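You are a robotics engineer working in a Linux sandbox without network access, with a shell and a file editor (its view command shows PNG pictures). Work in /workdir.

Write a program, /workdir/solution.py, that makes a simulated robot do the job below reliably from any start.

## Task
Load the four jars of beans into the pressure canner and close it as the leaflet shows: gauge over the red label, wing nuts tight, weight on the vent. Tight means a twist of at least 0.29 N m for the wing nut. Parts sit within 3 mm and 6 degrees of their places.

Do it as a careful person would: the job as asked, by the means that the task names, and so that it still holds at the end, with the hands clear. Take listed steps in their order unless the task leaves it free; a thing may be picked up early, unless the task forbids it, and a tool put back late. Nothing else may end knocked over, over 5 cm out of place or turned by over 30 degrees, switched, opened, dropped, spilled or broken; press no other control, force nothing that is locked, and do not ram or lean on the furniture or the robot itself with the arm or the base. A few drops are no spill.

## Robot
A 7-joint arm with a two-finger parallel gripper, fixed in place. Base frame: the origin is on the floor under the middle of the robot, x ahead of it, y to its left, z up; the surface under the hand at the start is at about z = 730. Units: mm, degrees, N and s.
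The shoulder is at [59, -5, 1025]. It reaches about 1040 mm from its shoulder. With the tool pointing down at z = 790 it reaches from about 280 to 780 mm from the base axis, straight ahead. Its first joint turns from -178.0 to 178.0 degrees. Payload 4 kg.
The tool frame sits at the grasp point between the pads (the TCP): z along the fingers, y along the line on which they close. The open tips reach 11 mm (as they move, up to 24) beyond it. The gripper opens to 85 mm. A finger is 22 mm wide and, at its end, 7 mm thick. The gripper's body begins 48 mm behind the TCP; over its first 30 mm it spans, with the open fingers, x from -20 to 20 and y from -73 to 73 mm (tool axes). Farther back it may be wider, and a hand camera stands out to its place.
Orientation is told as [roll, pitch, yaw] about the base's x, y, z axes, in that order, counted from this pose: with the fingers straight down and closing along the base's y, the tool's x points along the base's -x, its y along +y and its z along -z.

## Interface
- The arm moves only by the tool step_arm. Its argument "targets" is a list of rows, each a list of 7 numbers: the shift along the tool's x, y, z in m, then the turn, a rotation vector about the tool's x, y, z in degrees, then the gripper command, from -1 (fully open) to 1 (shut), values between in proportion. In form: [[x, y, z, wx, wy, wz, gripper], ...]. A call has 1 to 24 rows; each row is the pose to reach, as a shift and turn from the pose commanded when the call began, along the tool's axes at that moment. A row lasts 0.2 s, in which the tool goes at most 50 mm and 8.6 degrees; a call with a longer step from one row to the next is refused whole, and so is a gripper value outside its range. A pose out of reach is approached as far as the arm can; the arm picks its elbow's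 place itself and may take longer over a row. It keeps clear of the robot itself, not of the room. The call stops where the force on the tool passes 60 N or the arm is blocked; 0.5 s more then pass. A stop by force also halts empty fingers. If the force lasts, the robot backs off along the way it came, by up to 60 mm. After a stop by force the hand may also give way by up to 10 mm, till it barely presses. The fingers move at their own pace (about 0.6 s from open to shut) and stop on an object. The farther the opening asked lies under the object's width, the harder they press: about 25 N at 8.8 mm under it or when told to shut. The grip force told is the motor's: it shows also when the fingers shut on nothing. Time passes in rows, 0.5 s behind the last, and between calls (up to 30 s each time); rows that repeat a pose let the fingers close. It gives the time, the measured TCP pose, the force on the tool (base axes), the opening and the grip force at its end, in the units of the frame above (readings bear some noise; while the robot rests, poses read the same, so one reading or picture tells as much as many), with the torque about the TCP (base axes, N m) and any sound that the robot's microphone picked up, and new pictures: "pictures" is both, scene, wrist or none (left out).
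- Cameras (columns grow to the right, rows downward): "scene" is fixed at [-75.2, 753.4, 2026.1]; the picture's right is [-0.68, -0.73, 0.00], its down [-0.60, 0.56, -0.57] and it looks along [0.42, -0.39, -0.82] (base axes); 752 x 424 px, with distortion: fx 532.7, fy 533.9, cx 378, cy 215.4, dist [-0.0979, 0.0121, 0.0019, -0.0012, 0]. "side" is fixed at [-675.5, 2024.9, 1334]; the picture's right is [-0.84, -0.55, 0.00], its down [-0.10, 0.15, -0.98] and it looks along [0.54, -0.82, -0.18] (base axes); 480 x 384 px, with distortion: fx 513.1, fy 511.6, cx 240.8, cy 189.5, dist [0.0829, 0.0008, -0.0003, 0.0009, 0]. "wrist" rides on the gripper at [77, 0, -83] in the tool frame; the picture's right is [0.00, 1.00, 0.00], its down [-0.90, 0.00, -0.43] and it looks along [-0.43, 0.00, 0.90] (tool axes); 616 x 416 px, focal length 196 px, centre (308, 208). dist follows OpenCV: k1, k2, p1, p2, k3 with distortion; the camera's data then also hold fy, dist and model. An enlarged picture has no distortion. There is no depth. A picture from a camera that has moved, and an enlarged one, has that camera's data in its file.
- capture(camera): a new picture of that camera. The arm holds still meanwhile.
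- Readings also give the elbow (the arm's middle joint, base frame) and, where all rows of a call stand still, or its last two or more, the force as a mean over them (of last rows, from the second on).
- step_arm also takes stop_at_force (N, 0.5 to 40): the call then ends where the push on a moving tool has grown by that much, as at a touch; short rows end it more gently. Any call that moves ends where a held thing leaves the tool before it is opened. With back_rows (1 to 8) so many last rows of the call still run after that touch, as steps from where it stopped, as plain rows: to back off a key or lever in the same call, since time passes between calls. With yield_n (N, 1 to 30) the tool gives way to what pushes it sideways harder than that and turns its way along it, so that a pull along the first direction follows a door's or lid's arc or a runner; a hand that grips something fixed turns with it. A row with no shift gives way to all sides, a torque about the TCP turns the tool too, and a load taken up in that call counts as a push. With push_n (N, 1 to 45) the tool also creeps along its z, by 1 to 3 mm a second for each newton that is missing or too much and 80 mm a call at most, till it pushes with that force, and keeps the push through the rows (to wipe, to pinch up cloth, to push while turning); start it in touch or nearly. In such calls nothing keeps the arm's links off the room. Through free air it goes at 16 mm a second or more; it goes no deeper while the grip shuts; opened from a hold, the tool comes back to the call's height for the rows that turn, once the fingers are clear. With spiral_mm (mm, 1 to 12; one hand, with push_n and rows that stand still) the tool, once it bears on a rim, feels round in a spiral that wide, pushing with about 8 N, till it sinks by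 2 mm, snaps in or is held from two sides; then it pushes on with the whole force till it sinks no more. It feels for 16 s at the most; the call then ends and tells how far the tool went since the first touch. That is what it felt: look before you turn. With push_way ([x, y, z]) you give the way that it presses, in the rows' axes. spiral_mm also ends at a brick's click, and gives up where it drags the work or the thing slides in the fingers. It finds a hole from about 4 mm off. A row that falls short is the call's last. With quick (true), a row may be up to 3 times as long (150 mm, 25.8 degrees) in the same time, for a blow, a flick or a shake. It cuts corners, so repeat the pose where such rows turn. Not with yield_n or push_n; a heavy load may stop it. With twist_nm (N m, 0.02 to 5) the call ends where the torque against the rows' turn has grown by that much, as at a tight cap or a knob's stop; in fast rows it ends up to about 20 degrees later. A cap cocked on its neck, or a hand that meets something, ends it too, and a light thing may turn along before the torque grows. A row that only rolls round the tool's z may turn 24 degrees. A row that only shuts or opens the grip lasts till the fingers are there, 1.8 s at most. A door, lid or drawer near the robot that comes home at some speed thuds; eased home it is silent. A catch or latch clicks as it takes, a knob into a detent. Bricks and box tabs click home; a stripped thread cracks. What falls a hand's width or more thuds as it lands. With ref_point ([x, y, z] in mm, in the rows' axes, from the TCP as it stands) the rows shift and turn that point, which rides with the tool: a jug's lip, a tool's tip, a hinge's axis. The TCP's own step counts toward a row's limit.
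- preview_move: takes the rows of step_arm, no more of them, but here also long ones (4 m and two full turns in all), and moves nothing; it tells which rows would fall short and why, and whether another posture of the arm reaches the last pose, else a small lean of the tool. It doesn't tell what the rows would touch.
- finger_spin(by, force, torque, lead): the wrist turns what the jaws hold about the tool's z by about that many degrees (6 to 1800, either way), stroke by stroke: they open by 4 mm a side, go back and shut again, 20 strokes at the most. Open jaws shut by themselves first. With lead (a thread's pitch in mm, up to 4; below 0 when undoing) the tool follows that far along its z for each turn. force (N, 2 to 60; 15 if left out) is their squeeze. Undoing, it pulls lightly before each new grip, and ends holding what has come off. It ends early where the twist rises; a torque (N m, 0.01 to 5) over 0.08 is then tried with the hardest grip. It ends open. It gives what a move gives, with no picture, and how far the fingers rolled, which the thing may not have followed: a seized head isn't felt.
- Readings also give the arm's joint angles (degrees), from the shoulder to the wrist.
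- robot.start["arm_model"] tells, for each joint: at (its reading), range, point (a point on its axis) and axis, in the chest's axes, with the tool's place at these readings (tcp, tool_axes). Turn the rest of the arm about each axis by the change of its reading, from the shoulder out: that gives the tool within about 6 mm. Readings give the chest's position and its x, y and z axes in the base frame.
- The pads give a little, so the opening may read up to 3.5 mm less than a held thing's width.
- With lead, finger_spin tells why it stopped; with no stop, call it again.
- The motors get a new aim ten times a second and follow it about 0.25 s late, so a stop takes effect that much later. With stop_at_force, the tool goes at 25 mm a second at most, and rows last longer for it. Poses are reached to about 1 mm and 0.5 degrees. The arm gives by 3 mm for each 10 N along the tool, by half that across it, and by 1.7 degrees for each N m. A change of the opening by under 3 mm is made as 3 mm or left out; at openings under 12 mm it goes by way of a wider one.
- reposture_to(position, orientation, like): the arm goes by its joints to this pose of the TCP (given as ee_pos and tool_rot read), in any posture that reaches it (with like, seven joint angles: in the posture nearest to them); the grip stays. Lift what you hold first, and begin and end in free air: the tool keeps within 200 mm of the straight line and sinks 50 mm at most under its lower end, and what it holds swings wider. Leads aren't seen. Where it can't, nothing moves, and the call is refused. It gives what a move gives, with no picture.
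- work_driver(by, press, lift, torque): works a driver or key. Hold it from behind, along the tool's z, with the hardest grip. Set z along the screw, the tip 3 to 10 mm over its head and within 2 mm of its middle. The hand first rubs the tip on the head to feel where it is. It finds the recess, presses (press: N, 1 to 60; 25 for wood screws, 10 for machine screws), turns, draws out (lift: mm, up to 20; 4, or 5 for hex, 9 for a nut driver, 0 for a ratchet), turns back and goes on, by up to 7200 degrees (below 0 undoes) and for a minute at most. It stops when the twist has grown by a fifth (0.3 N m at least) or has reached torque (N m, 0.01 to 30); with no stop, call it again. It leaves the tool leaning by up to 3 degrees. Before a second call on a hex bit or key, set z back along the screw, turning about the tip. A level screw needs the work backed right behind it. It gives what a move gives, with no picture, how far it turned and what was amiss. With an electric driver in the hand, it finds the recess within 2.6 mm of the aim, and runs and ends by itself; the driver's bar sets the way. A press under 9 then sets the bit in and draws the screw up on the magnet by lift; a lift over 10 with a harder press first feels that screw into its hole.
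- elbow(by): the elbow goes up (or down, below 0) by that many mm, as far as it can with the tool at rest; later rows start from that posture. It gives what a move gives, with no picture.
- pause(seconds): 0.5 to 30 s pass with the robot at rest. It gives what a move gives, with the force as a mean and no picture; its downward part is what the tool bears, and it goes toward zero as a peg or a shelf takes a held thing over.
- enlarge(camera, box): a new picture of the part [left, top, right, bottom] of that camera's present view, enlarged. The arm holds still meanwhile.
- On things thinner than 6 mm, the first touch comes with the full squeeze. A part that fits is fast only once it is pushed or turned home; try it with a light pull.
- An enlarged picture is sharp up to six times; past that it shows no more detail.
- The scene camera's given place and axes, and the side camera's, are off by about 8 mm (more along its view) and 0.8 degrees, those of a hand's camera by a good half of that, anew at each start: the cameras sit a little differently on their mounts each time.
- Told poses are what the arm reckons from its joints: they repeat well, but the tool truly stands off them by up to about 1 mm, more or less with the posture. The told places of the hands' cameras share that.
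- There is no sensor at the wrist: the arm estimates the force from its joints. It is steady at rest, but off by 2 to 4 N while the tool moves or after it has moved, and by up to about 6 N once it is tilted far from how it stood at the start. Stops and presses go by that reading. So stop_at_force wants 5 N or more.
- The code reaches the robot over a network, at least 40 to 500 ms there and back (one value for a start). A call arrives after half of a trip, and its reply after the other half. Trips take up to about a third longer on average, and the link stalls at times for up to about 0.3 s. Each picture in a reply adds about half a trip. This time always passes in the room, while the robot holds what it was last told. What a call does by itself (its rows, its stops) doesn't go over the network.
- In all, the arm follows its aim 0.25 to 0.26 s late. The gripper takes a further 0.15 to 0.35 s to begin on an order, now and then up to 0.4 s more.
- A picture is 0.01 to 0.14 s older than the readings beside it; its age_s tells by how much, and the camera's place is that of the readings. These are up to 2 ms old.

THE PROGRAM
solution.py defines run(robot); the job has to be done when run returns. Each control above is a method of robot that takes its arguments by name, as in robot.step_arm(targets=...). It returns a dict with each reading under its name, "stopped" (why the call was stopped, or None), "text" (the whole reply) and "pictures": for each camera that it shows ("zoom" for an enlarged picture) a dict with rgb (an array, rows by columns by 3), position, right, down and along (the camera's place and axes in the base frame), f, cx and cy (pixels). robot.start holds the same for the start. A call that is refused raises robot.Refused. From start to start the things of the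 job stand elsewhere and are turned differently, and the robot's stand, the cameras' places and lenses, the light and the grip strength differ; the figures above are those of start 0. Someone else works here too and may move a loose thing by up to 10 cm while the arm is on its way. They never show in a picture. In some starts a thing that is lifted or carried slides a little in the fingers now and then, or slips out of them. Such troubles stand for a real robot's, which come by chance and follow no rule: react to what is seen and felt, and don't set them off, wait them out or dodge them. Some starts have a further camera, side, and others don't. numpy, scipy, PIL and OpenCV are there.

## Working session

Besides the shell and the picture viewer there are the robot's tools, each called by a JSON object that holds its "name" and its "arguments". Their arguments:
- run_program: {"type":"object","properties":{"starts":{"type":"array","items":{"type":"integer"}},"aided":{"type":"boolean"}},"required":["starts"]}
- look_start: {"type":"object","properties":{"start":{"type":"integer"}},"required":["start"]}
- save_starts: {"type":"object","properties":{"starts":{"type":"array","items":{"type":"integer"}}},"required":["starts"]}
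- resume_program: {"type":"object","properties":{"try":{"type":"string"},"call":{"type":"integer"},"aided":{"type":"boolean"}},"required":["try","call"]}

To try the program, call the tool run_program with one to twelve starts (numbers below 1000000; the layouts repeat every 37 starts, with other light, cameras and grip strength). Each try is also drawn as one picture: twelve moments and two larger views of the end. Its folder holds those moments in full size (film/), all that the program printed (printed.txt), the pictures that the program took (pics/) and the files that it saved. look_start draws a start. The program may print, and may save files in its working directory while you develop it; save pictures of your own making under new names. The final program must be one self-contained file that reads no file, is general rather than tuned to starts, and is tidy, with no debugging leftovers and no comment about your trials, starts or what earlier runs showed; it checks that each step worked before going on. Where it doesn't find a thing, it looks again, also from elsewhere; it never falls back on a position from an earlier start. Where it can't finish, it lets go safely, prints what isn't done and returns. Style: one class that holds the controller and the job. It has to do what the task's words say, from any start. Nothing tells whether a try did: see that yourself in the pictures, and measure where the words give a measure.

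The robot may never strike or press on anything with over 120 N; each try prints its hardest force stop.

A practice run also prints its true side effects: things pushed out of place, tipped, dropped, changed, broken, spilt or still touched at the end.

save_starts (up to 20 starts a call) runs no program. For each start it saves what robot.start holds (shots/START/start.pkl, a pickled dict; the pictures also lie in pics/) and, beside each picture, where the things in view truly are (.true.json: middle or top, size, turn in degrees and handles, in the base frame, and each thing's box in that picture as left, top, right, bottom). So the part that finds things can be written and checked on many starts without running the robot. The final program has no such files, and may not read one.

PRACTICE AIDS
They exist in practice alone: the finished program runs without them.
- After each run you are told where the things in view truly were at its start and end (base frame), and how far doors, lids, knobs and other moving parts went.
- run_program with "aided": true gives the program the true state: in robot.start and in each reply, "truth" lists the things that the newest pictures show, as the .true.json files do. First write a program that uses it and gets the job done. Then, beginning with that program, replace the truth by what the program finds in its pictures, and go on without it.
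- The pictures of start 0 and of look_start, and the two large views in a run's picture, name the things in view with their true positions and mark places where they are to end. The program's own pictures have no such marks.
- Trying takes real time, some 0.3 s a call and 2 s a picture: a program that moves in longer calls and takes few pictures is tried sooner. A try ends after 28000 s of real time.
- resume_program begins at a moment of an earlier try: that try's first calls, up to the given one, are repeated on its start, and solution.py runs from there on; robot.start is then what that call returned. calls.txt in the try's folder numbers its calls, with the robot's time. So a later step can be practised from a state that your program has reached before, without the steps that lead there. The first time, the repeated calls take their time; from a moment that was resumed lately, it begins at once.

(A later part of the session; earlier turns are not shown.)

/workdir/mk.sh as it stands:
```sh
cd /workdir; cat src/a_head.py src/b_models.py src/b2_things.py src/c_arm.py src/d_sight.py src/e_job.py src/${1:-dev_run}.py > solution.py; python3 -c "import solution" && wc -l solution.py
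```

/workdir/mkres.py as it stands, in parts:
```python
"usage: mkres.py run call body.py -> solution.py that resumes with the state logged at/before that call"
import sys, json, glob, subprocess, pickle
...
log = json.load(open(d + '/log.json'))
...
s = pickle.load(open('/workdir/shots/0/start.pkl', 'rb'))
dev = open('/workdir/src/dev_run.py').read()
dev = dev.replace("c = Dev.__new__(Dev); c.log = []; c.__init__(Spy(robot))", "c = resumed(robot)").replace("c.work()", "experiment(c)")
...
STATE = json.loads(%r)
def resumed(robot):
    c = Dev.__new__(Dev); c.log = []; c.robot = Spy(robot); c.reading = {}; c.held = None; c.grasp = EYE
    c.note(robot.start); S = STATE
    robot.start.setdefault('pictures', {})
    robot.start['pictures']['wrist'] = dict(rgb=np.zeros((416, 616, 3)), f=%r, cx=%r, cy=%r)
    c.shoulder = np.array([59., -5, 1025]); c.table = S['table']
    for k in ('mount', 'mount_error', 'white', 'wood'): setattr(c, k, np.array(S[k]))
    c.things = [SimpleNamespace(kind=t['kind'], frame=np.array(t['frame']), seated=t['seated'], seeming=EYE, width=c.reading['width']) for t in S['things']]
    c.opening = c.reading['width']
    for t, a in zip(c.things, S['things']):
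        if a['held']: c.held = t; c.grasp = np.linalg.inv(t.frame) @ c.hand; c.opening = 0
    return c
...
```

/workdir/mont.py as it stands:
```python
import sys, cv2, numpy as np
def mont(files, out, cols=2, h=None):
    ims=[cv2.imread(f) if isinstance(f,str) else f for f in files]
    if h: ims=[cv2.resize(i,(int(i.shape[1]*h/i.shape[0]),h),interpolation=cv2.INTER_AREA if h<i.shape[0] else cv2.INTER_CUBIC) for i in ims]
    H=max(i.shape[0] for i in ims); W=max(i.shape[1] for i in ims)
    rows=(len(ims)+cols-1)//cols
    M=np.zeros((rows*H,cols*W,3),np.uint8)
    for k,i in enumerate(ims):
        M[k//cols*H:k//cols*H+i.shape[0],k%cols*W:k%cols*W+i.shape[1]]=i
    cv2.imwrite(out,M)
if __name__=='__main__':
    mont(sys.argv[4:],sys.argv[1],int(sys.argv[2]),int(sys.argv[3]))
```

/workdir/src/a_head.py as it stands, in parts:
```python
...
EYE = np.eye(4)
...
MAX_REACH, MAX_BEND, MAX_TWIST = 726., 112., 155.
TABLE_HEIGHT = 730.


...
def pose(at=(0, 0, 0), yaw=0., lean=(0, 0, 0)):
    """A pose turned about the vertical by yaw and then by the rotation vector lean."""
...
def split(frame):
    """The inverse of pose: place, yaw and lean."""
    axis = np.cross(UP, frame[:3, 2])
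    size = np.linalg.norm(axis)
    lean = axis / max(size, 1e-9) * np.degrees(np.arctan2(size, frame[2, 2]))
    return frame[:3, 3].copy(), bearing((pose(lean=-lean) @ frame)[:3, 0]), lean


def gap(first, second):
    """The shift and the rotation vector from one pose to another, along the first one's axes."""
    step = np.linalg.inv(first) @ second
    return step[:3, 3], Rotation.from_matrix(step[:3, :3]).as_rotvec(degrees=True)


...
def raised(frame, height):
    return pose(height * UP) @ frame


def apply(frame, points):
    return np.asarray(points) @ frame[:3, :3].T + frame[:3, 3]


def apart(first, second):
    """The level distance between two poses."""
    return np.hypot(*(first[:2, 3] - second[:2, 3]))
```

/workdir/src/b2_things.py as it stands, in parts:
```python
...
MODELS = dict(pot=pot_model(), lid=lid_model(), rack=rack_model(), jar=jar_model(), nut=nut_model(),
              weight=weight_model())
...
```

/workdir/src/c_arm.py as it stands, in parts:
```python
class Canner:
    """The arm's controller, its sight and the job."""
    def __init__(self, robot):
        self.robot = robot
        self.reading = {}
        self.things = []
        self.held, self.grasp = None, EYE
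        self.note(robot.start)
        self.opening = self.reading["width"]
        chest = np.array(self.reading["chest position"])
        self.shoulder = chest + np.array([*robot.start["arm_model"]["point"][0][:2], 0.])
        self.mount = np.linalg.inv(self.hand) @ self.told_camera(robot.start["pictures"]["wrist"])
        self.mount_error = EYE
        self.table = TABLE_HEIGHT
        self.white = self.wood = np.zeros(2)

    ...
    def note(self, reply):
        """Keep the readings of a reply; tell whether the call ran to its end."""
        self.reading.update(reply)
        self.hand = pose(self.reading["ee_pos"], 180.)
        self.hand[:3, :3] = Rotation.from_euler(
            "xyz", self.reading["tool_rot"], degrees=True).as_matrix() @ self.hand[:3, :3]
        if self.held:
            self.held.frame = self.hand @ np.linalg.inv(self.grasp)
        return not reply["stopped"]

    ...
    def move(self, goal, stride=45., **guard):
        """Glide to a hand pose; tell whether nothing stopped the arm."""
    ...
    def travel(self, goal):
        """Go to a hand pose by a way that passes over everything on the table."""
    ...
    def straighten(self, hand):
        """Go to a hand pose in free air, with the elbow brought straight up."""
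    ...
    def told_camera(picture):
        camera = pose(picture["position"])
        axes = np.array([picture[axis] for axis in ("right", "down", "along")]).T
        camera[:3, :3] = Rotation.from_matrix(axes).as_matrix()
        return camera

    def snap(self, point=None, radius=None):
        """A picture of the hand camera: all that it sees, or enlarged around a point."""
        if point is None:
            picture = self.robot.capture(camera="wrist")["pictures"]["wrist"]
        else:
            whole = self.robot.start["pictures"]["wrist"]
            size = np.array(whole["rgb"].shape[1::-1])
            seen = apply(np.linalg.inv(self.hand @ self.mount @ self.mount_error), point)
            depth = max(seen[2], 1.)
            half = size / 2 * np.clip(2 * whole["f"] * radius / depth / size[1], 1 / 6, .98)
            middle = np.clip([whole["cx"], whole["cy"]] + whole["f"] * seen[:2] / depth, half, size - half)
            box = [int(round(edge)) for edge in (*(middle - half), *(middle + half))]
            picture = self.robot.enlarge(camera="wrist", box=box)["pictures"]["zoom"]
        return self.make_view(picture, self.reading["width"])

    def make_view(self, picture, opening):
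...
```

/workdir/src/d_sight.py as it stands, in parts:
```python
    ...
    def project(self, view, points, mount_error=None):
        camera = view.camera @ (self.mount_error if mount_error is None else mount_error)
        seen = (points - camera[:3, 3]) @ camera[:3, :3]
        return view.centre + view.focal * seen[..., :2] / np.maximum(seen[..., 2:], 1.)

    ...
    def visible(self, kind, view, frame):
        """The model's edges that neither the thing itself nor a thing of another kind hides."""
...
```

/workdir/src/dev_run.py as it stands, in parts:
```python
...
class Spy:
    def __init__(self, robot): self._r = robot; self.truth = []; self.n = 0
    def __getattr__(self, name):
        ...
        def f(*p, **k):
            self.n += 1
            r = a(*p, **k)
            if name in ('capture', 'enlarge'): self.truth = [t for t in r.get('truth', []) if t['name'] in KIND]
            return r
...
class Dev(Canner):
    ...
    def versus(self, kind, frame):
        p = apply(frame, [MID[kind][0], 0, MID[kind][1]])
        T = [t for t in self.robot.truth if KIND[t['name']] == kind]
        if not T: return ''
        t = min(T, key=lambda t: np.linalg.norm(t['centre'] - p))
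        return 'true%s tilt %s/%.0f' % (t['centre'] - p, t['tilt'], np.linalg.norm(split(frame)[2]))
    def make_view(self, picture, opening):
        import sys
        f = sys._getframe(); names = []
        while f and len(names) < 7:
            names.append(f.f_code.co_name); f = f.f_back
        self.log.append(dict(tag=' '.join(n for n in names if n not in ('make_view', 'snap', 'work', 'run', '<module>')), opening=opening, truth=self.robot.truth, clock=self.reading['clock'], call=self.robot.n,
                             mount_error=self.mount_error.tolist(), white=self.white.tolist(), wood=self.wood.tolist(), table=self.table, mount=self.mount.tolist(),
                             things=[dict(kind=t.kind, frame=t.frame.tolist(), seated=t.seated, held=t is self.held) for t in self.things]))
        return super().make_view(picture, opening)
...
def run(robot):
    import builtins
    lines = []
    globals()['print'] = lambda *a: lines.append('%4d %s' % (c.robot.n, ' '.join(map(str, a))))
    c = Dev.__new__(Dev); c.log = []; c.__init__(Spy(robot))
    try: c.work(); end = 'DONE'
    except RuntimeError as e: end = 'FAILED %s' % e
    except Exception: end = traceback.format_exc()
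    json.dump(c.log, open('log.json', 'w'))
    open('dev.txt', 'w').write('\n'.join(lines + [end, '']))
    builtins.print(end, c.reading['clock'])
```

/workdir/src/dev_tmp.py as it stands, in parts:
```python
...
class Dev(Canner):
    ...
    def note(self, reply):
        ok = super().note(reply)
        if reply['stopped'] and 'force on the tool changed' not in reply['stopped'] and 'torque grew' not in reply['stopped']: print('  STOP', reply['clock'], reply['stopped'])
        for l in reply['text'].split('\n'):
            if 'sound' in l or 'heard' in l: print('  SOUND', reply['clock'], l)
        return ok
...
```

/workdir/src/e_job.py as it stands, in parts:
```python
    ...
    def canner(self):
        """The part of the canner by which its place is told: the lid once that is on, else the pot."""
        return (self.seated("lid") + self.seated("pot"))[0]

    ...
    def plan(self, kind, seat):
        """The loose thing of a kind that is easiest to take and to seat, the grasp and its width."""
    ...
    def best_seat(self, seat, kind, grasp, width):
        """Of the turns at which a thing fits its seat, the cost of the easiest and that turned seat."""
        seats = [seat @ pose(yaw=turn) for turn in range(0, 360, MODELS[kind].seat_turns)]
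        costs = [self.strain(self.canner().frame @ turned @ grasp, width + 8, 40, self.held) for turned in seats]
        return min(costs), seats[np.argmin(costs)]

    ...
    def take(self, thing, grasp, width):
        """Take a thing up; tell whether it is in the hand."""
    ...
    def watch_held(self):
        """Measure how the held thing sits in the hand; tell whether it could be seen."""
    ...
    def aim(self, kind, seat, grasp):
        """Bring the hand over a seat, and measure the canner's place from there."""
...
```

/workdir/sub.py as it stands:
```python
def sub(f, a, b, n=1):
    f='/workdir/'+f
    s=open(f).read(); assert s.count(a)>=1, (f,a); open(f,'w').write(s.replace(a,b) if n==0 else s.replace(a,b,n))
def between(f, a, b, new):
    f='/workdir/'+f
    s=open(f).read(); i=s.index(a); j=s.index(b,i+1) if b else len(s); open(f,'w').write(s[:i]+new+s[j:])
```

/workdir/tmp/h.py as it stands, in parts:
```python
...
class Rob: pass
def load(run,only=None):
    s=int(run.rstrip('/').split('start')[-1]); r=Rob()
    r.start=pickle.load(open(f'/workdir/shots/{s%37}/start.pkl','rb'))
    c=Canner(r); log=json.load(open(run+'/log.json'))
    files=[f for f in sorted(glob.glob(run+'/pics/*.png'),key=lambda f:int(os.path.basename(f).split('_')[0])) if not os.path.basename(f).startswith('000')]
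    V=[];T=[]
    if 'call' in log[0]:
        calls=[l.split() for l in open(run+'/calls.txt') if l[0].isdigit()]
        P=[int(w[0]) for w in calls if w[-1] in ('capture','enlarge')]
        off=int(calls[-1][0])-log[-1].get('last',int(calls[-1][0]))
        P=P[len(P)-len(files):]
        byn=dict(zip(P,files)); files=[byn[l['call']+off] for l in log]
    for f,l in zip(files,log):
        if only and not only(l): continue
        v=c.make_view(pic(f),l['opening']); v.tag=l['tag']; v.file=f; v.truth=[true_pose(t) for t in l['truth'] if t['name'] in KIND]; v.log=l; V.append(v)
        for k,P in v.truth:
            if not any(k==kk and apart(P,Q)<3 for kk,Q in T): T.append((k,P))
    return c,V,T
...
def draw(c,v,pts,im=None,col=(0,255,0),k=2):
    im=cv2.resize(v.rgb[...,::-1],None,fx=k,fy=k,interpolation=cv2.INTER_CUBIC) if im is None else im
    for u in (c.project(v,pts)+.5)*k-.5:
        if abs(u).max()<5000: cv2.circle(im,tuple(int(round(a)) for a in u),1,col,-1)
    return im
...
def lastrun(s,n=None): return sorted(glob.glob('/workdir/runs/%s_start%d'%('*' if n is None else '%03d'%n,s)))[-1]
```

{"name": "resume_program", "arguments": {"try": "020_start0", "call": 278, "aided": true}}

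```text
start 0: the program ran to its end; ended at 544 s after 75 calls; force stops 0; side effects: cn nut1 is still touched; picture: runs/021_start0/film.png
truly, at the start (base frame, mm): canner pot middle [577.0, 65.0, 813.0], turned -90.0 degrees; jar rack middle [585.0, 339.0, 792.0], turned -86.0 degrees; bean jar middle [437.0, 503.0, 782.0], turned 96.0 degrees; bean jar middle [399.0, 99.0, 782.0], turned -88.0 degrees; bean jar middle [388.0, 329.0, 782.0], turned 128.0 degrees; bean jar middle [388.0, 215.0, 782.0], turned 66.0 degrees; canner lid middle [616.0, -240.0, 768.0], turned -101.0 degrees; vent weight middle [375.0, -274.0, 750.0], turned -52.0 degrees; wing nut middle [414.0, -49.0, 742.0], turned 86.0 degrees; wing nut middle [353.0, -100.0, 742.0], turned -166.0 degrees; wing nut middle [421.0, -160.0, 742.0], turned 42.0 degrees
truly, at the end (base frame, mm): canner pot middle [577.0, 65.0, 813.0], turned -90.0 degrees; jar rack middle [561.0, 66.0, 798.0], turned -91.0 degrees; bean jar middle [603.0, 24.0, 796.0], turned -10.0 degrees; bean jar middle [519.0, 25.0, 796.0], turned -29.0 degrees; bean jar middle [605.0, 110.0, 796.0], turned 127.0 degrees; bean jar middle [520.0, 110.0, 796.0], turned -10.0 degrees; canner lid middle [577.0, 65.0, 906.0], turned -90.0 degrees; vent weight middle [375.0, -274.0, 750.0], turned -52.0 degrees; wing nut middle [414.0, -49.0, 742.0], turned 86.0 degrees; wing nut middle [696.0, 66.0, 909.0], turned -165.0 degrees; wing nut middle [421.0, -160.0, 742.0], turned 42.0 degrees; leaflet middle [862.0, 422.0, 863.0], turned -90.0 degrees
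DONE 544.0
```

```bash
cd /workdir && cat $(ls -d runs/*_start0 | tail -1)/dev.txt | cut -c1-160
```

```text
   2 held nut 0.65 [ 0.4 -0.3  0.1] [-0.1 -1.2 -0.2] true[ 0.6 -1.5  0.2] tilt 1/1
   5 TRY 0 0 False [-0.3  0.1  9.2] [-0.5  0.3  4.9] [-1.4, -0.4, 2.6] true[2.  0.3 1.2] tilt 3/0
   7 held nut 0.67 [ 0.2 -0.1  0.2] [-1.1 -0.1 -1. ] true[ 0.8 -1.2  0.8] tilt 3/1
  10 TRY 0 0 False [-0.   0.1  8.9] [-0.2  0.4  5.4] [-1.3, 0.1, 2.6] true[1.7 0.1 0.7] tilt 3/0
  12 held nut 0.64 [-0. -0. -0.] [0.1 0.1 0. ] true[ 0.6 -0.8  0. ] tilt 3/0
  15 TRY 0.7 0 False [1.1 0.1 9.1] [ 0.6 -0.3  5.2] [-1.0, 0.7, 2.5] true[1.8 0.5 0.9] tilt 3/0
  17 held nut 0.65 [-0.1  0.  -0. ] [ 0.   0.3 -0.1] true[ 0.7 -0.8  0.9] tilt 3/0
  20 TRY -0.7 0 False [-0.4  0.5  8.4] [-0.6  0.5  5.3] [0.0, -0.5, 2.1] true[2.1 0.2 0.8] tilt 3/0
  22 held nut 0.65 [0.  0.  0.1] [0.7 0.2 1.1] true[ 0.8 -1.   1.2] tilt 3/1
  25 TRY 0 0.7 False [-0.2  1.2  8.9] [0.1 1.  5.4] [-1.2, -1.1, 2.1] true[1.6 0.4 0.8] tilt 2/0
  27 held nut 0.67 [1.1 0.  0.9] [-0.4 -0.6 -0.9] true[-0.  -1.7 -0.2] tilt 2/1
  30 TRY 0 -0.7 False [ 0.4 -1.   8.2] [ 0.4 -0.8  5.8] [-0.5, -0.5, 1.0] true[-0.1  0.  -0.7] tilt 3/0
  32 held nut 0.66 [-1.  -0.  -0.7] [0.  0.7 0.4] true[ 0.1 -1.2  0.5] tilt 3/1
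  35 TRY 1.4 0 False [0.8 0.1 9.1] [ 0.8 -0.   5.4] [-0.3, -0.2, 2.1] true[1.6 0.2 0.7] tilt 3/0
  37 held nut 0.7 [0.1 0.1 0. ] [1.  0.  0.6] true[-0.  -1.   0.4] tilt 3/1
  40 TRY -1.4 0 False [-2.  -0.3  9.8] [-1.  -0.1  5.2] [-0.1, -1.2, 3.7] true[1.4 0.8 0.9] tilt 3/0
  42 held nut 0.69 [-0.3 -0.1 -0.2] [-0.2  0.4  0.1] true[ 0.3 -1.   1. ] tilt 3/0
  45 TRY 0 1.4 False [-0.4  2.3  8.7] [0.2 0.7 5. ] [-0.4, -0.4, 2.0] true[1.4 0.7 1.1] tilt 3/0
  47 held nut 0.66 [0.5 0.1 0.4] [ 0.1 -0.2 -0.2] true[ 0.4 -0.8  0.6] tilt 3/0
  50 TRY 0 -1.4 False [-0.4 -1.6  9. ] [ 0.4 -2.   5.6] [-0.3, -0.3, 2.0] true[1.6 0.2 0.5] tilt 3/0
  52 held nut 0.7 [-0.5 -0.1 -0.4] [-0.1  0.4  0.2] true[ 0.6 -0.7  1.3] tilt 3/0
  55 TRY 0 2.1 False [0.5 2.7 8.4] [-0.1  2.1  5. ] [0.8, -0.5, 1.6] true[2.1 0.4 1.1] tilt 2/0
  57 held nut 0.68 [0.5 0.  0.4] [ 0.  -0.1 -0.2] true[-0.  -1.5 -0. ] tilt 2/0
  60 TRY 0 -2.1 False [ 0.3 -2.   8.6] [ 0.1 -2.   5.6] [1.7, -1.3, 1.8] true[1.8 0.3 0.5] tilt 3/0
  62 held nut 0.71 [-0.3 -0.  -0.2] [-0.1  0.3 -0.1] true[ 0.7 -0.7  0.4] tilt 3/0
  65 TRY 2.1 0 False [ 3.  -0.2  9.3] [ 2.1 -0.4  5.2] [0.2, -1.2, 1.9] true[1.3 0.3 0.9] tilt 3/0
  67 held nut 0.68 [-0.  -0.1  0. ] [-0.5  0.2 -0.2] true[ 0.1 -1.3 -0.1] tilt 3/0
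  70 TRY -2.1 0 False [-2.2 -0.1  9.1] [-2.3 -0.   4. ] [-1.1, -1.7, 1.6] true[1.7 0.  0.1] tilt 3/0
  72 held nut 0.66 [-0.1 -0.  -0.1] [-0.5  0.1 -0.9] true[ 0.8 -1.   1.2] tilt 3/0
  75 TRY 0 0 False [-0.8  0.1  8.4] [ 1.1 -0.2  5.1] [-0.7, 0.4, 1.0] true[1.4 0.3 1. ] tilt 3/0
DONE
```

```bash
cd /workdir; cat > src/dev_hand.py <<'EOF'

np.set_printoptions(precision=2, suppress=True, linewidth=200)
def run(robot):
    c = Canner(robot)
    print(c.mount[:3,3], robot.start['ee_pos'], robot.start['pictures']['wrist']['position'])
    c.straighten(pose([480,-100,1050],0))
    for at,yaw in (([480,-100,1050],0),([480,-100,1030],0),([480,-100,1050],90),([480,-100,1050],-90),([400,300,1050],0),([400,300,1050],140),([400,300,1050],-90),([650,100,1000],0)):
        c.travel(pose(at, yaw))
        v=c.snap(); w=c.snap(apply(c.hand,[20,30,-20]),30)
        r=robot.step_arm(targets=[[0,0,0,0,0,0,-1]],pictures='wrist'); h=c.hand; c.note(r)
        print(yaw,(np.linalg.inv(h)@v.camera)[:3,3],gap(h,v.hand)[1],*gap(v.camera,w.camera),(np.linalg.inv(c.hand)@c.told_camera(r['pictures']['wrist']))[:3,3])
EOF
sh mk.sh dev_hand
```

```text
1048 solution.py
```

{"name": "run_program", "arguments": {"starts": [0], "aided": true}}

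```text
start 0: the program ran to its end; ended at 67 s after 38 calls; force stops 0; side effects: none; picture: runs/022_start0/film.png
truly, at the start (base frame, mm): canner pot middle [577.0, 65.0, 813.0], turned -90.0 degrees; jar rack middle [585.0, 339.0, 792.0], turned -86.0 degrees; bean jar middle [437.0, 503.0, 782.0], turned 96.0 degrees; bean jar middle [399.0, 99.0, 782.0], turned -88.0 degrees; bean jar middle [388.0, 329.0, 782.0], turned 128.0 degrees; bean jar middle [388.0, 215.0, 782.0], turned 66.0 degrees; canner lid middle [616.0, -240.0, 768.0], turned -101.0 degrees; vent weight middle [375.0, -274.0, 750.0], turned -52.0 degrees; wing nut middle [414.0, -49.0, 742.0], turned 86.0 degrees; wing nut middle [353.0, -100.0, 742.0], turned -166.0 degrees; wing nut middle [421.0, -160.0, 742.0], turned 42.0 degrees
truly, at the end (base frame, mm): canner pot middle [577.0, 65.0, 813.0], turned -90.0 degrees; jar rack middle [585.0, 339.0, 792.0], turned -86.0 degrees; bean jar middle [437.0, 503.0, 782.0], turned 96.0 degrees; bean jar middle [399.0, 99.0, 782.0], turned -88.0 degrees; bean jar middle [388.0, 329.0, 782.0], turned 128.0 degrees; bean jar middle [388.0, 215.0, 782.0], turned 66.0 degrees; canner lid middle [616.0, -240.0, 768.0], turned -101.0 degrees; vent weight middle [375.0, -274.0, 750.0], turned -52.0 degrees; wing nut middle [414.0, -49.0, 742.0], turned 86.0 degrees; wing nut middle [353.0, -100.0, 742.0], turned -166.0 degrees; wing nut middle [421.0, -160.0, 742.0], turned 42.0 degrees; leaflet middle [862.0, 422.0, 863.0], turned -90.0 degrees
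[76.3 -0.5 82.1] [482.0, -251.4, 1059.1] [ 405.7 -250.9 1141.2]
0 [77.46  0.56 82.44] [ 0.1  -0.02 -0.09] [-0.   -0.04  0.09] [-0.   -0.01  0.  ] [77.56  0.66 82.34]
0 [77.79  0.77 82.33] [0.07 0.01 0.03] [-0.    0.18 -0.14] [0.03 0.01 0.01] [77.69  0.63 82.13]
90 [77.57 -0.76 82.11] [ 0.08 -0.08 -0.07] [-0.   -0.09 -0.04] [ 0.01 -0.01  0.02] [77.57 -0.63 82.21]
-90 [76.5   0.69 82.5 ] [ 0.02 -0.01  0.06] [-0.1  -0.09 -0.04] [-0.01  0.   -0.01] [76.5   0.66 82.5 ]
0 [77.9   0.47 82.4 ] [ 0.06  0.01 -0.1 ] [ 0.3  -0.22  0.01] [-0.02 -0.03  0.03] [77.7  0.7 82.5]
140 [76.58 -0.72 82.33] [-0.01 -0.08 -0.06] [ 0.08 -0.06 -0.03] [ 0.   -0.01  0.02] [76.65 -0.8  82.23]
-90 [76.1   0.56 82.  ] [ 0.07 -0.03  0.03] [-0.1  -0.09 -0.04] [-0.    0.01 -0.01] [76.1   0.33 82.  ]
0 [77.35  0.87 82.37] [ 0.08 -0.16 -0.06] [ 0.1   0.21 -0.45] [ 0.1  -0.02  0.01] [77.63  0.77 82.49]
```

```bash
cd /workdir; python3 - <<'EOF'
import pickle, numpy as np, sys
sys.path.insert(0,'tmp')
from h import *
for s in range(20):
    r=Rob(); r.start=pickle.load(open(f'/workdir/shots/{s}/start.pkl','rb')); c=Canner(r)
    print(s,c.mount[:3,3],c.mount[:3,2],r.start['pictures']['wrist']['f'],r.start['pictures']['wrist']['rgb'].shape,end=' | ' if s%2==0 else '\n')
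EOF
```

```text
0 [76.3 -0.5 82.1] [-0.43 -0.   -0.9 ] 196.4 (416, 616, 3) | 1 [75.27 -0.63 77.93] [-0.43  0.   -0.9 ] 196.4 (416, 616, 3)
2 [76.7  -1.23 82.1 ] [-0.43 -0.   -0.9 ] 196.4 (416, 616, 3) | 3 [77.8 -0.5 82.1] [-0.43 -0.   -0.9 ] 196.4 (416, 616, 3)
4 [75.6  0.6 81.8] [-0.43 -0.   -0.9 ] 196.4 (416, 616, 3) | 5 [76.36 -1.4  82.03] [-0.43 -0.   -0.9 ] 196.4 (416, 616, 3)
6 [76.59  1.4  81.93] [-0.43 -0.   -0.9 ] 196.4 (416, 616, 3) | 7 [77.6  -0.36 82.5 ] [-0.43 -0.   -0.9 ] 196.4 (416, 616, 3)
8 [76.2 -1.  82.1] [-0.43  0.   -0.9 ] 196.4 (416, 616, 3) | 9 [77.9   0.67 82.1 ] [-0.43  0.   -0.9 ] 196.4 (416, 616, 3)
10 [76.1  1.  81.8] [-0.43 -0.   -0.9 ] 196.4 (416, 616, 3) | 11 [77.2   1.17 82.1 ] [-0.43  0.   -0.9 ] 196.4 (416, 616, 3)
12 [76.36  0.84 82.13] [-0.43  0.   -0.9 ] 196.4 (416, 616, 3) | 13 [76.4  -1.07 81.8 ] [-0.43  0.   -0.9 ] 196.4 (416, 616, 3)
14 [77.3 -0.9 82.4] [-0.43 -0.   -0.9 ] 196.4 (416, 616, 3) | 15 [76.86 -1.01 82.13] [-0.43  0.   -0.9 ] 196.4 (416, 616, 3)
16 [77.3  0.9 82.1] [-0.43 -0.   -0.9 ] 196.4 (416, 616, 3) | 17 [77.5 -0.1 82.4] [-0.43 -0.   -0.9 ] 196.4 (416, 616, 3)
18 [75.86  0.42 82.33] [-0.43 -0.   -0.9 ] 196.4 (416, 616, 3) | 19 [76.96  1.33 81.83] [-0.43 -0.   -0.9 ] 196.4 (416, 616, 3)
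```

```bash
cd /workdir; python3 - <<'EOF'
from sub import *
sub('src/a_head.py','TABLE_HEIGHT = 730.\n','CAMERA_PLACE = (77., 0., 83.)\nTABLE_HEIGHT = 730.\n')
sub('src/c_arm.py','''        self.note(robot.start)
''','''        self.offsets = []
        self.note(robot.start)
''')
sub('src/c_arm.py','''        self.mount_error = EYE
''','''        self.mount[:3, 3] = CAMERA_PLACE
        self.mount_error = EYE
''')
sub('src/c_arm.py','''        self.hand = pose(self.reading["ee_pos"], 180.)
''','''        self.hand = pose(self.reading["ee_pos"] + np.median(self.offsets[-9:] or [np.zeros(3)], 0), 180.)
''')
sub('src/c_arm.py','''        """A picture of the hand camera: all that it sees, or enlarged around a point."""''','''        """A picture of the hand camera: all that it sees, or enlarged around a point.

        The camera's told place stands a little off the arm's readings; these are made to agree with it.
        """''')
sub('src/c_arm.py','''        return self.make_view(picture, self.reading["width"])
''','''        view = self.make_view(picture, self.reading["width"])
        self.offsets.append(view.hand[:3, 3] - self.reading["ee_pos"])
        self.hand = view.hand
        return view
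''')
sub('mkres.py','c.held = None; c.grasp = EYE','c.held = None; c.grasp = EYE; c.offsets = STATE.get("offsets", [[.65,.6,-.7]])')
sub('mkres.py',"    c.things = [Simple","""    if 'offsets' not in S:
        m = c.mount.copy(); c.mount[:3,3] = CAMERA_PLACE
    c.things = [Simple""")
sub('src/dev_run.py','mount=self.mount.tolist(),','mount=self.mount.tolist(), offsets=np.array(self.offsets[-9:]).tolist(),')
sub('tmp/h.py',"c=Canner(r); log=json.load(open(run+'/log.json'))","c=Canner(r); log=json.load(open(run+'/log.json')); c.mount=np.array(log[0].get('mount',c.mount))")
EOF
cat > tmp/e1.py <<'EOF'
def experiment(c):
    nut = c.held; lid = c.canner().frame
    seat = pose(apply(lid, [133, 0, 23]), split(nut.frame)[1])
    for dx, dy in [(0,0),(0,0),(.5,0),(-.5,0),(0,.5),(0,-.5),(1.,0),(-1.,0),(0,1.),(0,-1.),(.7,.7),(.7,-.7),(-.7,.7),(-.7,-.7),(0,0),(0,1.5),(0,-1.5),(1.5,0),(-1.5,0)]:
        c.move(raised(c.hand, 12), 4)
        c.watch_held()
        c.move(seat @ pose((dx, dy, 9)) @ c.grasp, 4)
        a = gap(seat, nut.frame)[0]
        ok = c.move(seat @ pose((dx, dy, 0)) @ c.grasp, 1.5, stop_at_force=5)
        c.robot.capture(camera='wrist')
        print('TRY', dx, dy, ok, a, gap(seat, nut.frame)[0], c.reading['ft_force'], c.versus('nut', nut.frame))
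EOF
python3 mkres.py 020 279 tmp/e1.py
```

```text
1129 solution.py
```

{"name": "resume_program", "arguments": {"try": "020_start0", "call": 278, "aided": true}}

```text
start 0: the program ran to its end; ended at 575 s after 95 calls; force stops 0; side effects: cn nut1 is still touched; picture: runs/023_start0/film.png
truly, at the start (base frame, mm): canner pot middle [577.0, 65.0, 813.0], turned -90.0 degrees; jar rack middle [585.0, 339.0, 792.0], turned -86.0 degrees; bean jar middle [437.0, 503.0, 782.0], turned 96.0 degrees; bean jar middle [399.0, 99.0, 782.0], turned -88.0 degrees; bean jar middle [388.0, 329.0, 782.0], turned 128.0 degrees; bean jar middle [388.0, 215.0, 782.0], turned 66.0 degrees; canner lid middle [616.0, -240.0, 768.0], turned -101.0 degrees; vent weight middle [375.0, -274.0, 750.0], turned -52.0 degrees; wing nut middle [414.0, -49.0, 742.0], turned 86.0 degrees; wing nut middle [353.0, -100.0, 742.0], turned -166.0 degrees; wing nut middle [421.0, -160.0, 742.0], turned 42.0 degrees
truly, at the end (base frame, mm): canner pot middle [577.0, 65.0, 813.0], turned -90.0 degrees; canner lid middle [577.0, 65.0, 906.0], turned -90.0 degrees; vent weight middle [375.0, -274.0, 750.0], turned -52.0 degrees; wing nut middle [414.0, -49.0, 742.0], turned 86.0 degrees; wing nut middle [693.0, 64.0, 907.0], turned -167.0 degrees; wing nut middle [421.0, -160.0, 742.0], turned 42.0 degrees; leaflet middle [862.0, 422.0, 863.0], turned -90.0 degrees
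DONE 574.3
```

```bash
cd /workdir && grep -v held $(ls -d runs/*_start0 | tail -1)/dev.txt | cut -c1-160
```

```text
   5 TRY 0 0 False [ 0.1 -0.9  8.7] [-1.4  0.   3.6] [-1.2, -1.0, 1.7] true[ 0.7 -1.2  0.6] tilt 3/0
  10 TRY 0 0 False [-0.6 -0.5  8.5] [-0.1 -0.1  5. ] [-0.8, -1.4, 1.9] true[ 0.5 -1.5  0.1] tilt 2/0
  15 TRY 0.5 0 False [ 0.8 -0.1  8.8] [-0.4 -0.1  4.1] [-0.2, -0.6, 2.4] true[ 0.8 -1.4  1. ] tilt 3/0
  20 TRY -0.5 0 False [-0.8 -0.3  8.7] [-0.7 -0.3  3.9] [-0.7, -1.6, 2.0] true[ 1.1 -1.2  1.2] tilt 3/0
  25 TRY 0 0.5 False [-0.3 -0.3  8.8] [-0.5  0.2  3.8] [-0.3, -1.3, 0.5] true[ 1.  -0.7  0.3] tilt 4/0
  30 TRY 0 -0.5 False [-0.1 -0.4  9.7] [-0.3 -0.6  4.4] [-0.3, -0.6, 1.5] true[ 0.6 -0.9  0.7] tilt 3/0
  35 TRY 1.0 0 False [0.8 0.9 8.8] [1.6 0.2 5.1] [0.5, -0.6, 2.3] true[ 1.  -1.1  1. ] tilt 3/0
  40 TRY -1.0 0 True [-0.8 -0.1  9.4] [-1.7 -0.1  0.4] [-1.4, -1.6, 2.9] true[ 0.  -1.1  0.7] tilt 4/0
  45 TRY 0 1.0 False [-0.1  1.3  9. ] [-0.5  0.8  4.1] [-0.5, -1.5, 1.4] true[ 0.2 -1.2  1. ] tilt 3/0
  50 TRY 0 -1.0 False [ 0.1 -0.7  8. ] [-0.4 -1.1  4.4] [-0.7, 0.3, 1.2] true[ 0.6 -1.4  0.7] tilt 3/0
  55 TRY 0.7 0.7 False [0.4 0.8 8.6] [0.6 0.9 4.9] [0.0, -1.0, 2.8] true[ 1.  -1.5  1.2] tilt 3/0
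  60 TRY 0.7 -0.7 False [ 0.7 -0.4  8.2] [-0.4 -1.   4. ] [-0.2, -1.3, 1.5] true[ 0.6 -0.5  1.1] tilt 3/0
  65 TRY -0.7 0.7 False [-1.1  1.1  8.7] [-0.7 -0.2  3.3] [-1.0, -1.1, 2.1] true[ 0.1 -1.3  0.8] tilt 3/0
  70 TRY -0.7 -0.7 False [-0.8 -0.1  9.2] [-1.1 -0.4  3.5] [-1.0, -0.8, 0.6] true[ 0.4 -0.9  0.6] tilt 3/0
  75 TRY 0 0 False [-0.1 -0.4  9.2] [-0.5  0.2  3.8] [-1.1, -1.1, 1.7] true[ 0.  -1.6  0.3] tilt 3/0
  80 TRY 0 1.5 False [-0.3  1.6  9.1] [-0.3  1.1  4.3] [-0.5, -1.5, 1.6] true[ 1.  -0.6  0.8] tilt 3/0
  85 TRY 0 -1.5 False [ 0.7 -1.9  8.3] [-0.7 -1.5  4.3] [-0.7, -0.2, 2.7] true[ 0.8 -1.   0.8] tilt 3/0
  90 TRY 1.5 0 False [1.  0.2 8.3] [1.2 0.4 4.9] [-1.1, -0.4, 0.7] true[ 0.4 -1.2  1.2] tilt 3/0
  95 TRY -1.5 0 False [-1.6 -0.1  9.1] [-1.4 -0.1  2.4] [-1.5, -0.2, 0.9] true[ 0.8 -1.1  1.7] tilt 3/0
DONE
```

```bash
cd /workdir; cat > tmp/e2.py <<'EOF'
def experiment(c):
    for t in c.things:
        if t.kind == 'lid': t.seated = True
    for t in c.things: t.frame = pose((.65,.6,0)) @ t.frame if False else t.frame
    MODELS['nut'].grip = (9.5, 17.5)
    seat = pose([133, 0, 23])
    nut, grasp, width = c.plan('nut', seat)
    for i in range(3):
        if c.take(nut, grasp, width): break
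    c.watch_held()
    seat = c.best_seat(seat, 'nut', c.grasp, width)[1]
    c.aim('nut', seat, c.grasp)
    seat = c.canner().frame @ seat
    for sh in ((-30,0,20),(-30,0,14),(0,25,16),(0,-25,16),(-45,0,16)):
        c.move(seat @ pose(sh) @ c.grasp, 8)
        c.snap(apply(seat, [0,0,-2]), 20)
    for dx, dy in [(0,0),(0,0),(.8,0),(-.8,0),(0,.8),(0,-.8),(1.5,0),(-1.5,0),(0,1.5),(0,-1.5),(0,2.2),(0,-2.2),(2.2,0),(-2.2,0),(0,0)]:
        c.move(seat @ pose((dx, dy, 14)) @ c.grasp, 4)
        c.watch_held()
        c.move(seat @ pose((dx, dy, 9)) @ c.grasp, 4)
        a = gap(seat, nut.frame)[0]
        ok = c.move(seat @ pose((dx, dy, -1)) @ c.grasp, 1.5, stop_at_force=11)
        c.robot.capture(camera='wrist')
        print('TRY', dx, dy, ok, a, gap(seat, nut.frame)[0], c.reading['ft_force'], c.versus('nut', nut.frame))
        c.move(raised(c.hand, 10), 4)
EOF
sed -n 254,257p runs/020_start0/calls.txt; python3 mkres.py 020 257 tmp/e2.py
```

```text
254 419.7 s step_arm
255 419.8 s capture
256 422.2 s step_arm
257 422.4 s enlarge
1143 solution.py
```

{"name": "resume_program", "arguments": {"try": "020_start0", "call": 256, "aided": true}}

```text
start 0: the program ran to its end; ended at 605 s after 132 calls; force stops 0; side effects: cn nut1 is still touched; picture: runs/024_start0/film.png
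truly, at the start (base frame, mm): canner pot middle [577.0, 65.0, 813.0], turned -90.0 degrees; jar rack middle [585.0, 339.0, 792.0], turned -86.0 degrees; bean jar middle [437.0, 503.0, 782.0], turned 96.0 degrees; bean jar middle [399.0, 99.0, 782.0], turned -88.0 degrees; bean jar middle [388.0, 329.0, 782.0], turned 128.0 degrees; bean jar middle [388.0, 215.0, 782.0], turned 66.0 degrees; canner lid middle [616.0, -240.0, 768.0], turned -101.0 degrees; vent weight middle [375.0, -274.0, 750.0], turned -52.0 degrees; wing nut middle [414.0, -49.0, 742.0], turned 86.0 degrees; wing nut middle [353.0, -100.0, 742.0], turned -166.0 degrees; wing nut middle [421.0, -160.0, 742.0], turned 42.0 degrees
truly, at the end (base frame, mm): canner pot middle [577.0, 64.0, 813.0], turned -91.0 degrees; jar rack middle [561.0, 66.0, 798.0], turned -91.0 degrees; bean jar middle [603.0, 24.0, 796.0], turned -10.0 degrees; bean jar middle [519.0, 25.0, 796.0], turned -29.0 degrees; bean jar middle [605.0, 110.0, 796.0], turned 127.0 degrees; bean jar middle [520.0, 110.0, 796.0], turned -10.0 degrees; canner lid middle [576.0, 65.0, 906.0], turned -90.0 degrees; vent weight middle [375.0, -274.0, 750.0], turned -52.0 degrees; wing nut middle [414.0, -49.0, 742.0], turned 86.0 degrees; wing nut middle [694.0, 63.0, 914.0], turned 177.0 degrees; wing nut middle [421.0, -160.0, 742.0], turned 42.0 degrees; leaflet middle [862.0, 422.0, 863.0], turned -90.0 degrees
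DONE 605.1
```

```bash
cd /workdir && cat $(ls -d runs/*_start0 | tail -1)/dev.txt | cut -c1-160
```

```text
  11 grip nut [0.9 0.1 1.4] [-0.   2.1 -0.6]
  14 held nut 0.65 [-0.1  0.1 -0.1] [-0.2 -0.1  0.1] true[-0.7 -0.9 -0. ] tilt 0/0
  18 canner not seen
  22 canner [2.4 0.2 0. ] 0.2
  25 canner not seen
  29 canner [2.1 0.1 0. ] 0.3
  44 held nut 0.64 [-0.5  0.  -1.3] [-0.  -2.9  0.3] true[ 1.2 -1.4  1.1] tilt 0/3
  47 TRY 0 0 True [-0.4 -0.8  8. ] [0.3 0.5 3.6] [-2.0, -0.7, 5.9] true[ 1.1 -0.6  1.5] tilt 3/0
  50 held nut 0.59 [-0.3 -0.1 -0.4] [-0.6 -1.4 -1. ] true[ 1.6 -1.   1.9] tilt 3/2
  53 TRY 0 0 True [-0.3 -0.7  9.1] [-0.6 -0.2  2.6] [-0.5, -1.5, 6.7] true[ 2.1 -1.   1.5] tilt 5/0
  56 held nut 0.59 [-0. -0. -0.] [-0.1  0.1  0.2] true[ 1.7 -1.3  1.5] tilt 5/0
  59 TRY 0.8 0 True [ 0.9 -0.1  8.8] [0.5 0.4 3.3] [-1.0, 0.1, 7.1] true[ 1.9 -1.6  1.8] tilt 5/0
  62 held nut 0.58 [-0. -0.  0.] [-0.1  0.2 -0. ] true[ 1.3 -1.6  1.9] tilt 5/0
  65 TRY -0.8 0 True [-0.6  0.2  9.6] [-1.  -0.   2.3] [-0.1, 0.0, 4.9] true[ 1.4 -1.2  1.8] tilt 5/0
  68 held nut 0.59 [0.1 0.  0.1] [0.1 0.  0.1] true[ 1.3 -1.   1.5] tilt 5/0
  71 TRY 0 0.8 True [0.1 0.5 8.6] [-0.2  0.7  2.4] [-1.0, -0.1, 5.4] true[ 1.6 -0.8  1.7] tilt 5/0
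  74 held nut 0.57 [-0.  -0.  -0.1] [-0.1 -0.   0. ] true[ 1.8 -1.3  2.2] tilt 5/0
  77 TRY 0 -0.8 True [-0.8 -0.5  8.2] [-0.4 -0.7  2.7] [-2.8, -0.3, 5.2] true[ 1.8 -1.5  2.4] tilt 5/0
  80 held nut 0.59 [-0.  0. -0.] [ 0.   0.1 -0.2] true[ 1.7 -1.4  1.5] tilt 5/0
  83 TRY 1.5 0 True [1.6 0.1 8.5] [ 1.  -0.3  3.5] [0.1, -0.5, 5.6] true[ 1.5 -0.9  2.7] tilt 4/0
  86 held nut 0.6 [ 0. -0.  0.] [0.  0.1 0.1] true[ 1.7 -0.8  1.9] tilt 5/0
  89 TRY -1.5 0 True [-1.2 -0.4  8.6] [-1.9  0.3 -1.1] [0.5, 0.8, 1.0] true[ 1.3 -1.4  2.2] tilt 3/0
  92 held nut 0.61 [-0.3  0.  -0. ] [ 0.1 -1.5 -1.7] true[ 1.8 -1.4  1.9] tilt 3/2
  95 TRY 0 1.5 True [-0.3  1.1  9.8] [-0.   0.6  2.8] [-2.0, -2.0, 7.1] true[ 2.4 -0.8  2.3] tilt 5/0
  98 held nut 0.61 [-0.1  0.1 -0.1] [ 0.3  0.1 -0.2] true[ 1.8 -1.5  2.2] tilt 5/0
 101 TRY 0 -1.5 True [-0.5 -1.5  9.2] [ 0.6 -1.3  3.5] [-1.2, -1.6, 8.4] true[ 1.8 -0.8  2.6] tilt 5/0
 104 held nut 0.59 [ 0. -0.  0.] [0.  0.  0.2] true[ 2.2 -0.8  2.2] tilt 5/0
 107 TRY 0 2.2 True [-0.4  2.1  8.7] [-0.4  1.8  3. ] [-2.6, -2.0, 5.6] true[ 1.8 -1.   2.1] tilt 5/0
 110 held nut 0.58 [-0.1 -0.  -0. ] [-0.3  0.  -0.2] true[ 2.3 -1.   2.3] tilt 5/0
 113 TRY 0 -2.2 True [ 0.  -2.1  9.6] [-0.1 -2.5  3.8] [0.5, -0.6, 8.8] true[ 1.7 -0.7  2.3] tilt 5/0
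 116 held nut 0.59 [0.1 0.  0.1] [ 0.2  0.1 -0.1] true[ 1.7 -1.6  2.3] tilt 4/0
 119 TRY 2.2 0 True [2.5 0.6 9.4] [2.1 0.1 3.6] [0.9, 0.0, 7.0] true[ 1.3 -1.1  2.6] tilt 5/0
 122 held nut 0.59 [-0. -0.  0.] [-0.1  0.1  0. ] true[ 1.5 -1.5  2.2] tilt 5/0
 125 TRY -2.2 0 True [-2.2  0.8  8.8] [-2.  -0.  -0.8] [0.7, 2.1, 1.5] true[ 1.6 -1.2  1.9] tilt 3/0
 128 held nut 0.58 [-0.1  0.  -0.2] [ 0.1 -1.1 -1.2] true[ 2.2 -1.   2.2] tilt 4/1
 131 TRY 0 0 True [ 0.2 -0.4  9.5] [-0.7  0.3  2.2] [0.2, -0.5, 5.9] true[ 2.1 -1.5  1.9] tilt 4/0
DONE
```

```bash
cd /workdir/tmp; cat > q.py <<'EOF'
from h import *
c,V,T=load(lastrun(0),lambda l:l['call']<46)
for v in V: print(v.log['call'],v.tag,end=' | ')
W=[v for v in V if v.log['call'] in (11,14,44)]+[v for v in V if v.tag.startswith('experiment')]
ims=[]
for v in W[:3]:
    at(c,v); n=min([t for t in c.things if t.kind=='nut'],key=lambda t:apart(t.frame,v.hand))
    im=draw(c,v,apply(n.frame,c.visible('nut',v,n.frame)[:,:3]),k=2.5,col=(0,255,0)); u=c.project(v,apply(n.frame,[0,0,14]))*2.5
    ims.append(im[int(u[1])-300:int(u[1])+300,int(u[0])-250:int(u[0])+250])
A=np.hstack(ims); B=np.hstack([cv2.resize(v.rgb[...,::-1],(500,338)) for v in W[3:6]])
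cv2.imwrite('a.png',np.vstack([A,B]))
EOF
python3 q.py
```

```text
Traceback (most recent call last):
  File "/workdir/tmp/q.py", line 2, in <module>
    c,V,T=load(lastrun(0),lambda l:l['call']<46)
          ~~~~^^^^^^^^^^^^^^^^^^^^^^^^^^^^^^^^^^
  File "/workdir/tmp/h.py", line 29, in load
    byn=dict(zip(P,files)); files=[byn[l['call']+off] for l in log]
                                   ~~~^^^^^^^^^^^^^^^
KeyError: 6
```

View /workdir/tmp/a.png

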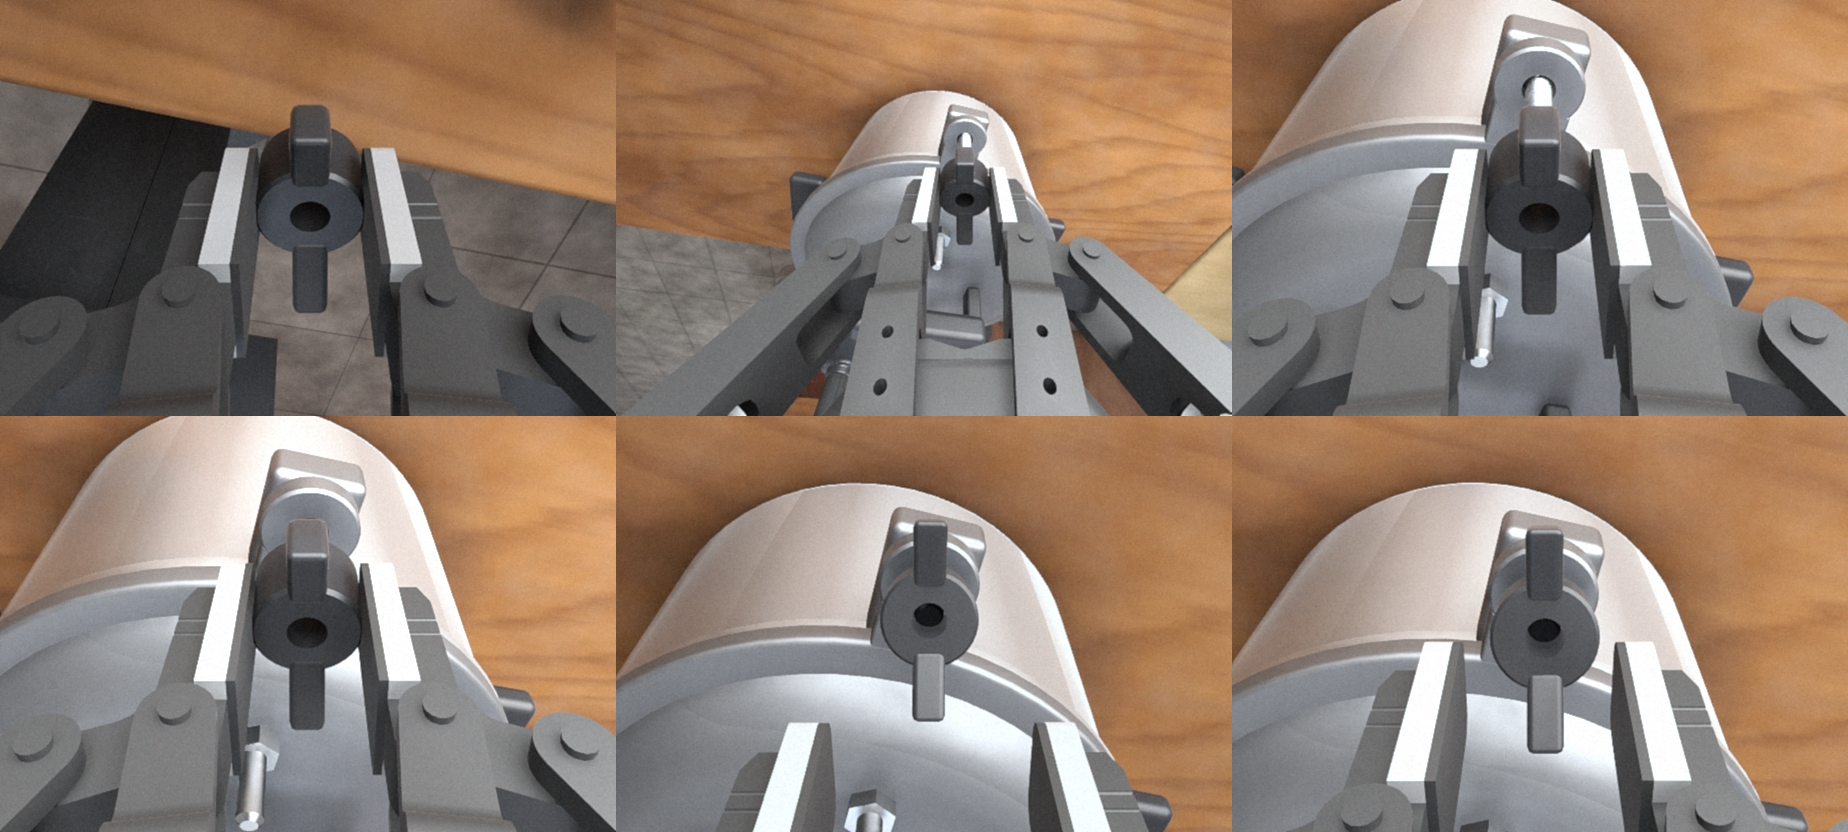

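```bash
cd /workdir/tmp; python3 - <<'EOF'
import sys; sys.path.insert(0,'/workdir')
from sub import *
sub('tmp/h.py',"        off=int(calls[-1][0])-log[-1].get('last',int(calls[-1][0]))\n","        off=OFF\n")
sub('tmp/h.py',"    if 'call' in log[0]:","    if 'pic' in log[0]: files=[files[len(files)-log[-1]['total']+l['pic']-1] for l in log]\n    elif 'call' in log[0]:")
sub('tmp/h.py',"def load(run,only=None):","def load(run,only=None,OFF=0):")
sub('src/dev_run.py',"self.truth = []; self.n = 0","self.truth = []; self.n = 0; self.pics = 0")
sub('src/dev_run.py',"if name in ('capture', 'enlarge'): self.truth","if name in ('capture', 'enlarge'): self.pics += 1; self.truth")
sub('src/dev_run.py',"call=self.robot.n,","call=self.robot.n, pic=self.robot.pics,")
sub('src/dev_run.py',"    json.dump(c.log","    if c.log: c.log[-1]['total'] = c.robot.pics\n    json.dump(c.log")
EOF
sed -i "s/l\['call'\]<46)/l['call']<46,256)/" q.py; rm a.png; python3 q.py
```

```text
6 scan take experiment | 7 close_up confirm take experiment | 11 close_up grip take experiment | 14 close_up watch_held experiment | 18 close_up watch_canner aim experiment | 21 find_canner aim experiment | 22 close_up confirm find_canner aim experiment | 25 close_up watch_canner aim experiment | 28 find_canner aim experiment | 29 close_up confirm find_canner aim experiment | 32 close_up watch_canner aim experiment | 34 experiment _run_code _run_module_as_main | 36 experiment _run_code _run_module_as_main | 38 experiment _run_code _run_module_as_main | 40 experiment _run_code _run_module_as_main | 42 experiment _run_code _run_module_as_main | 44 close_up watch_held experiment | 
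```

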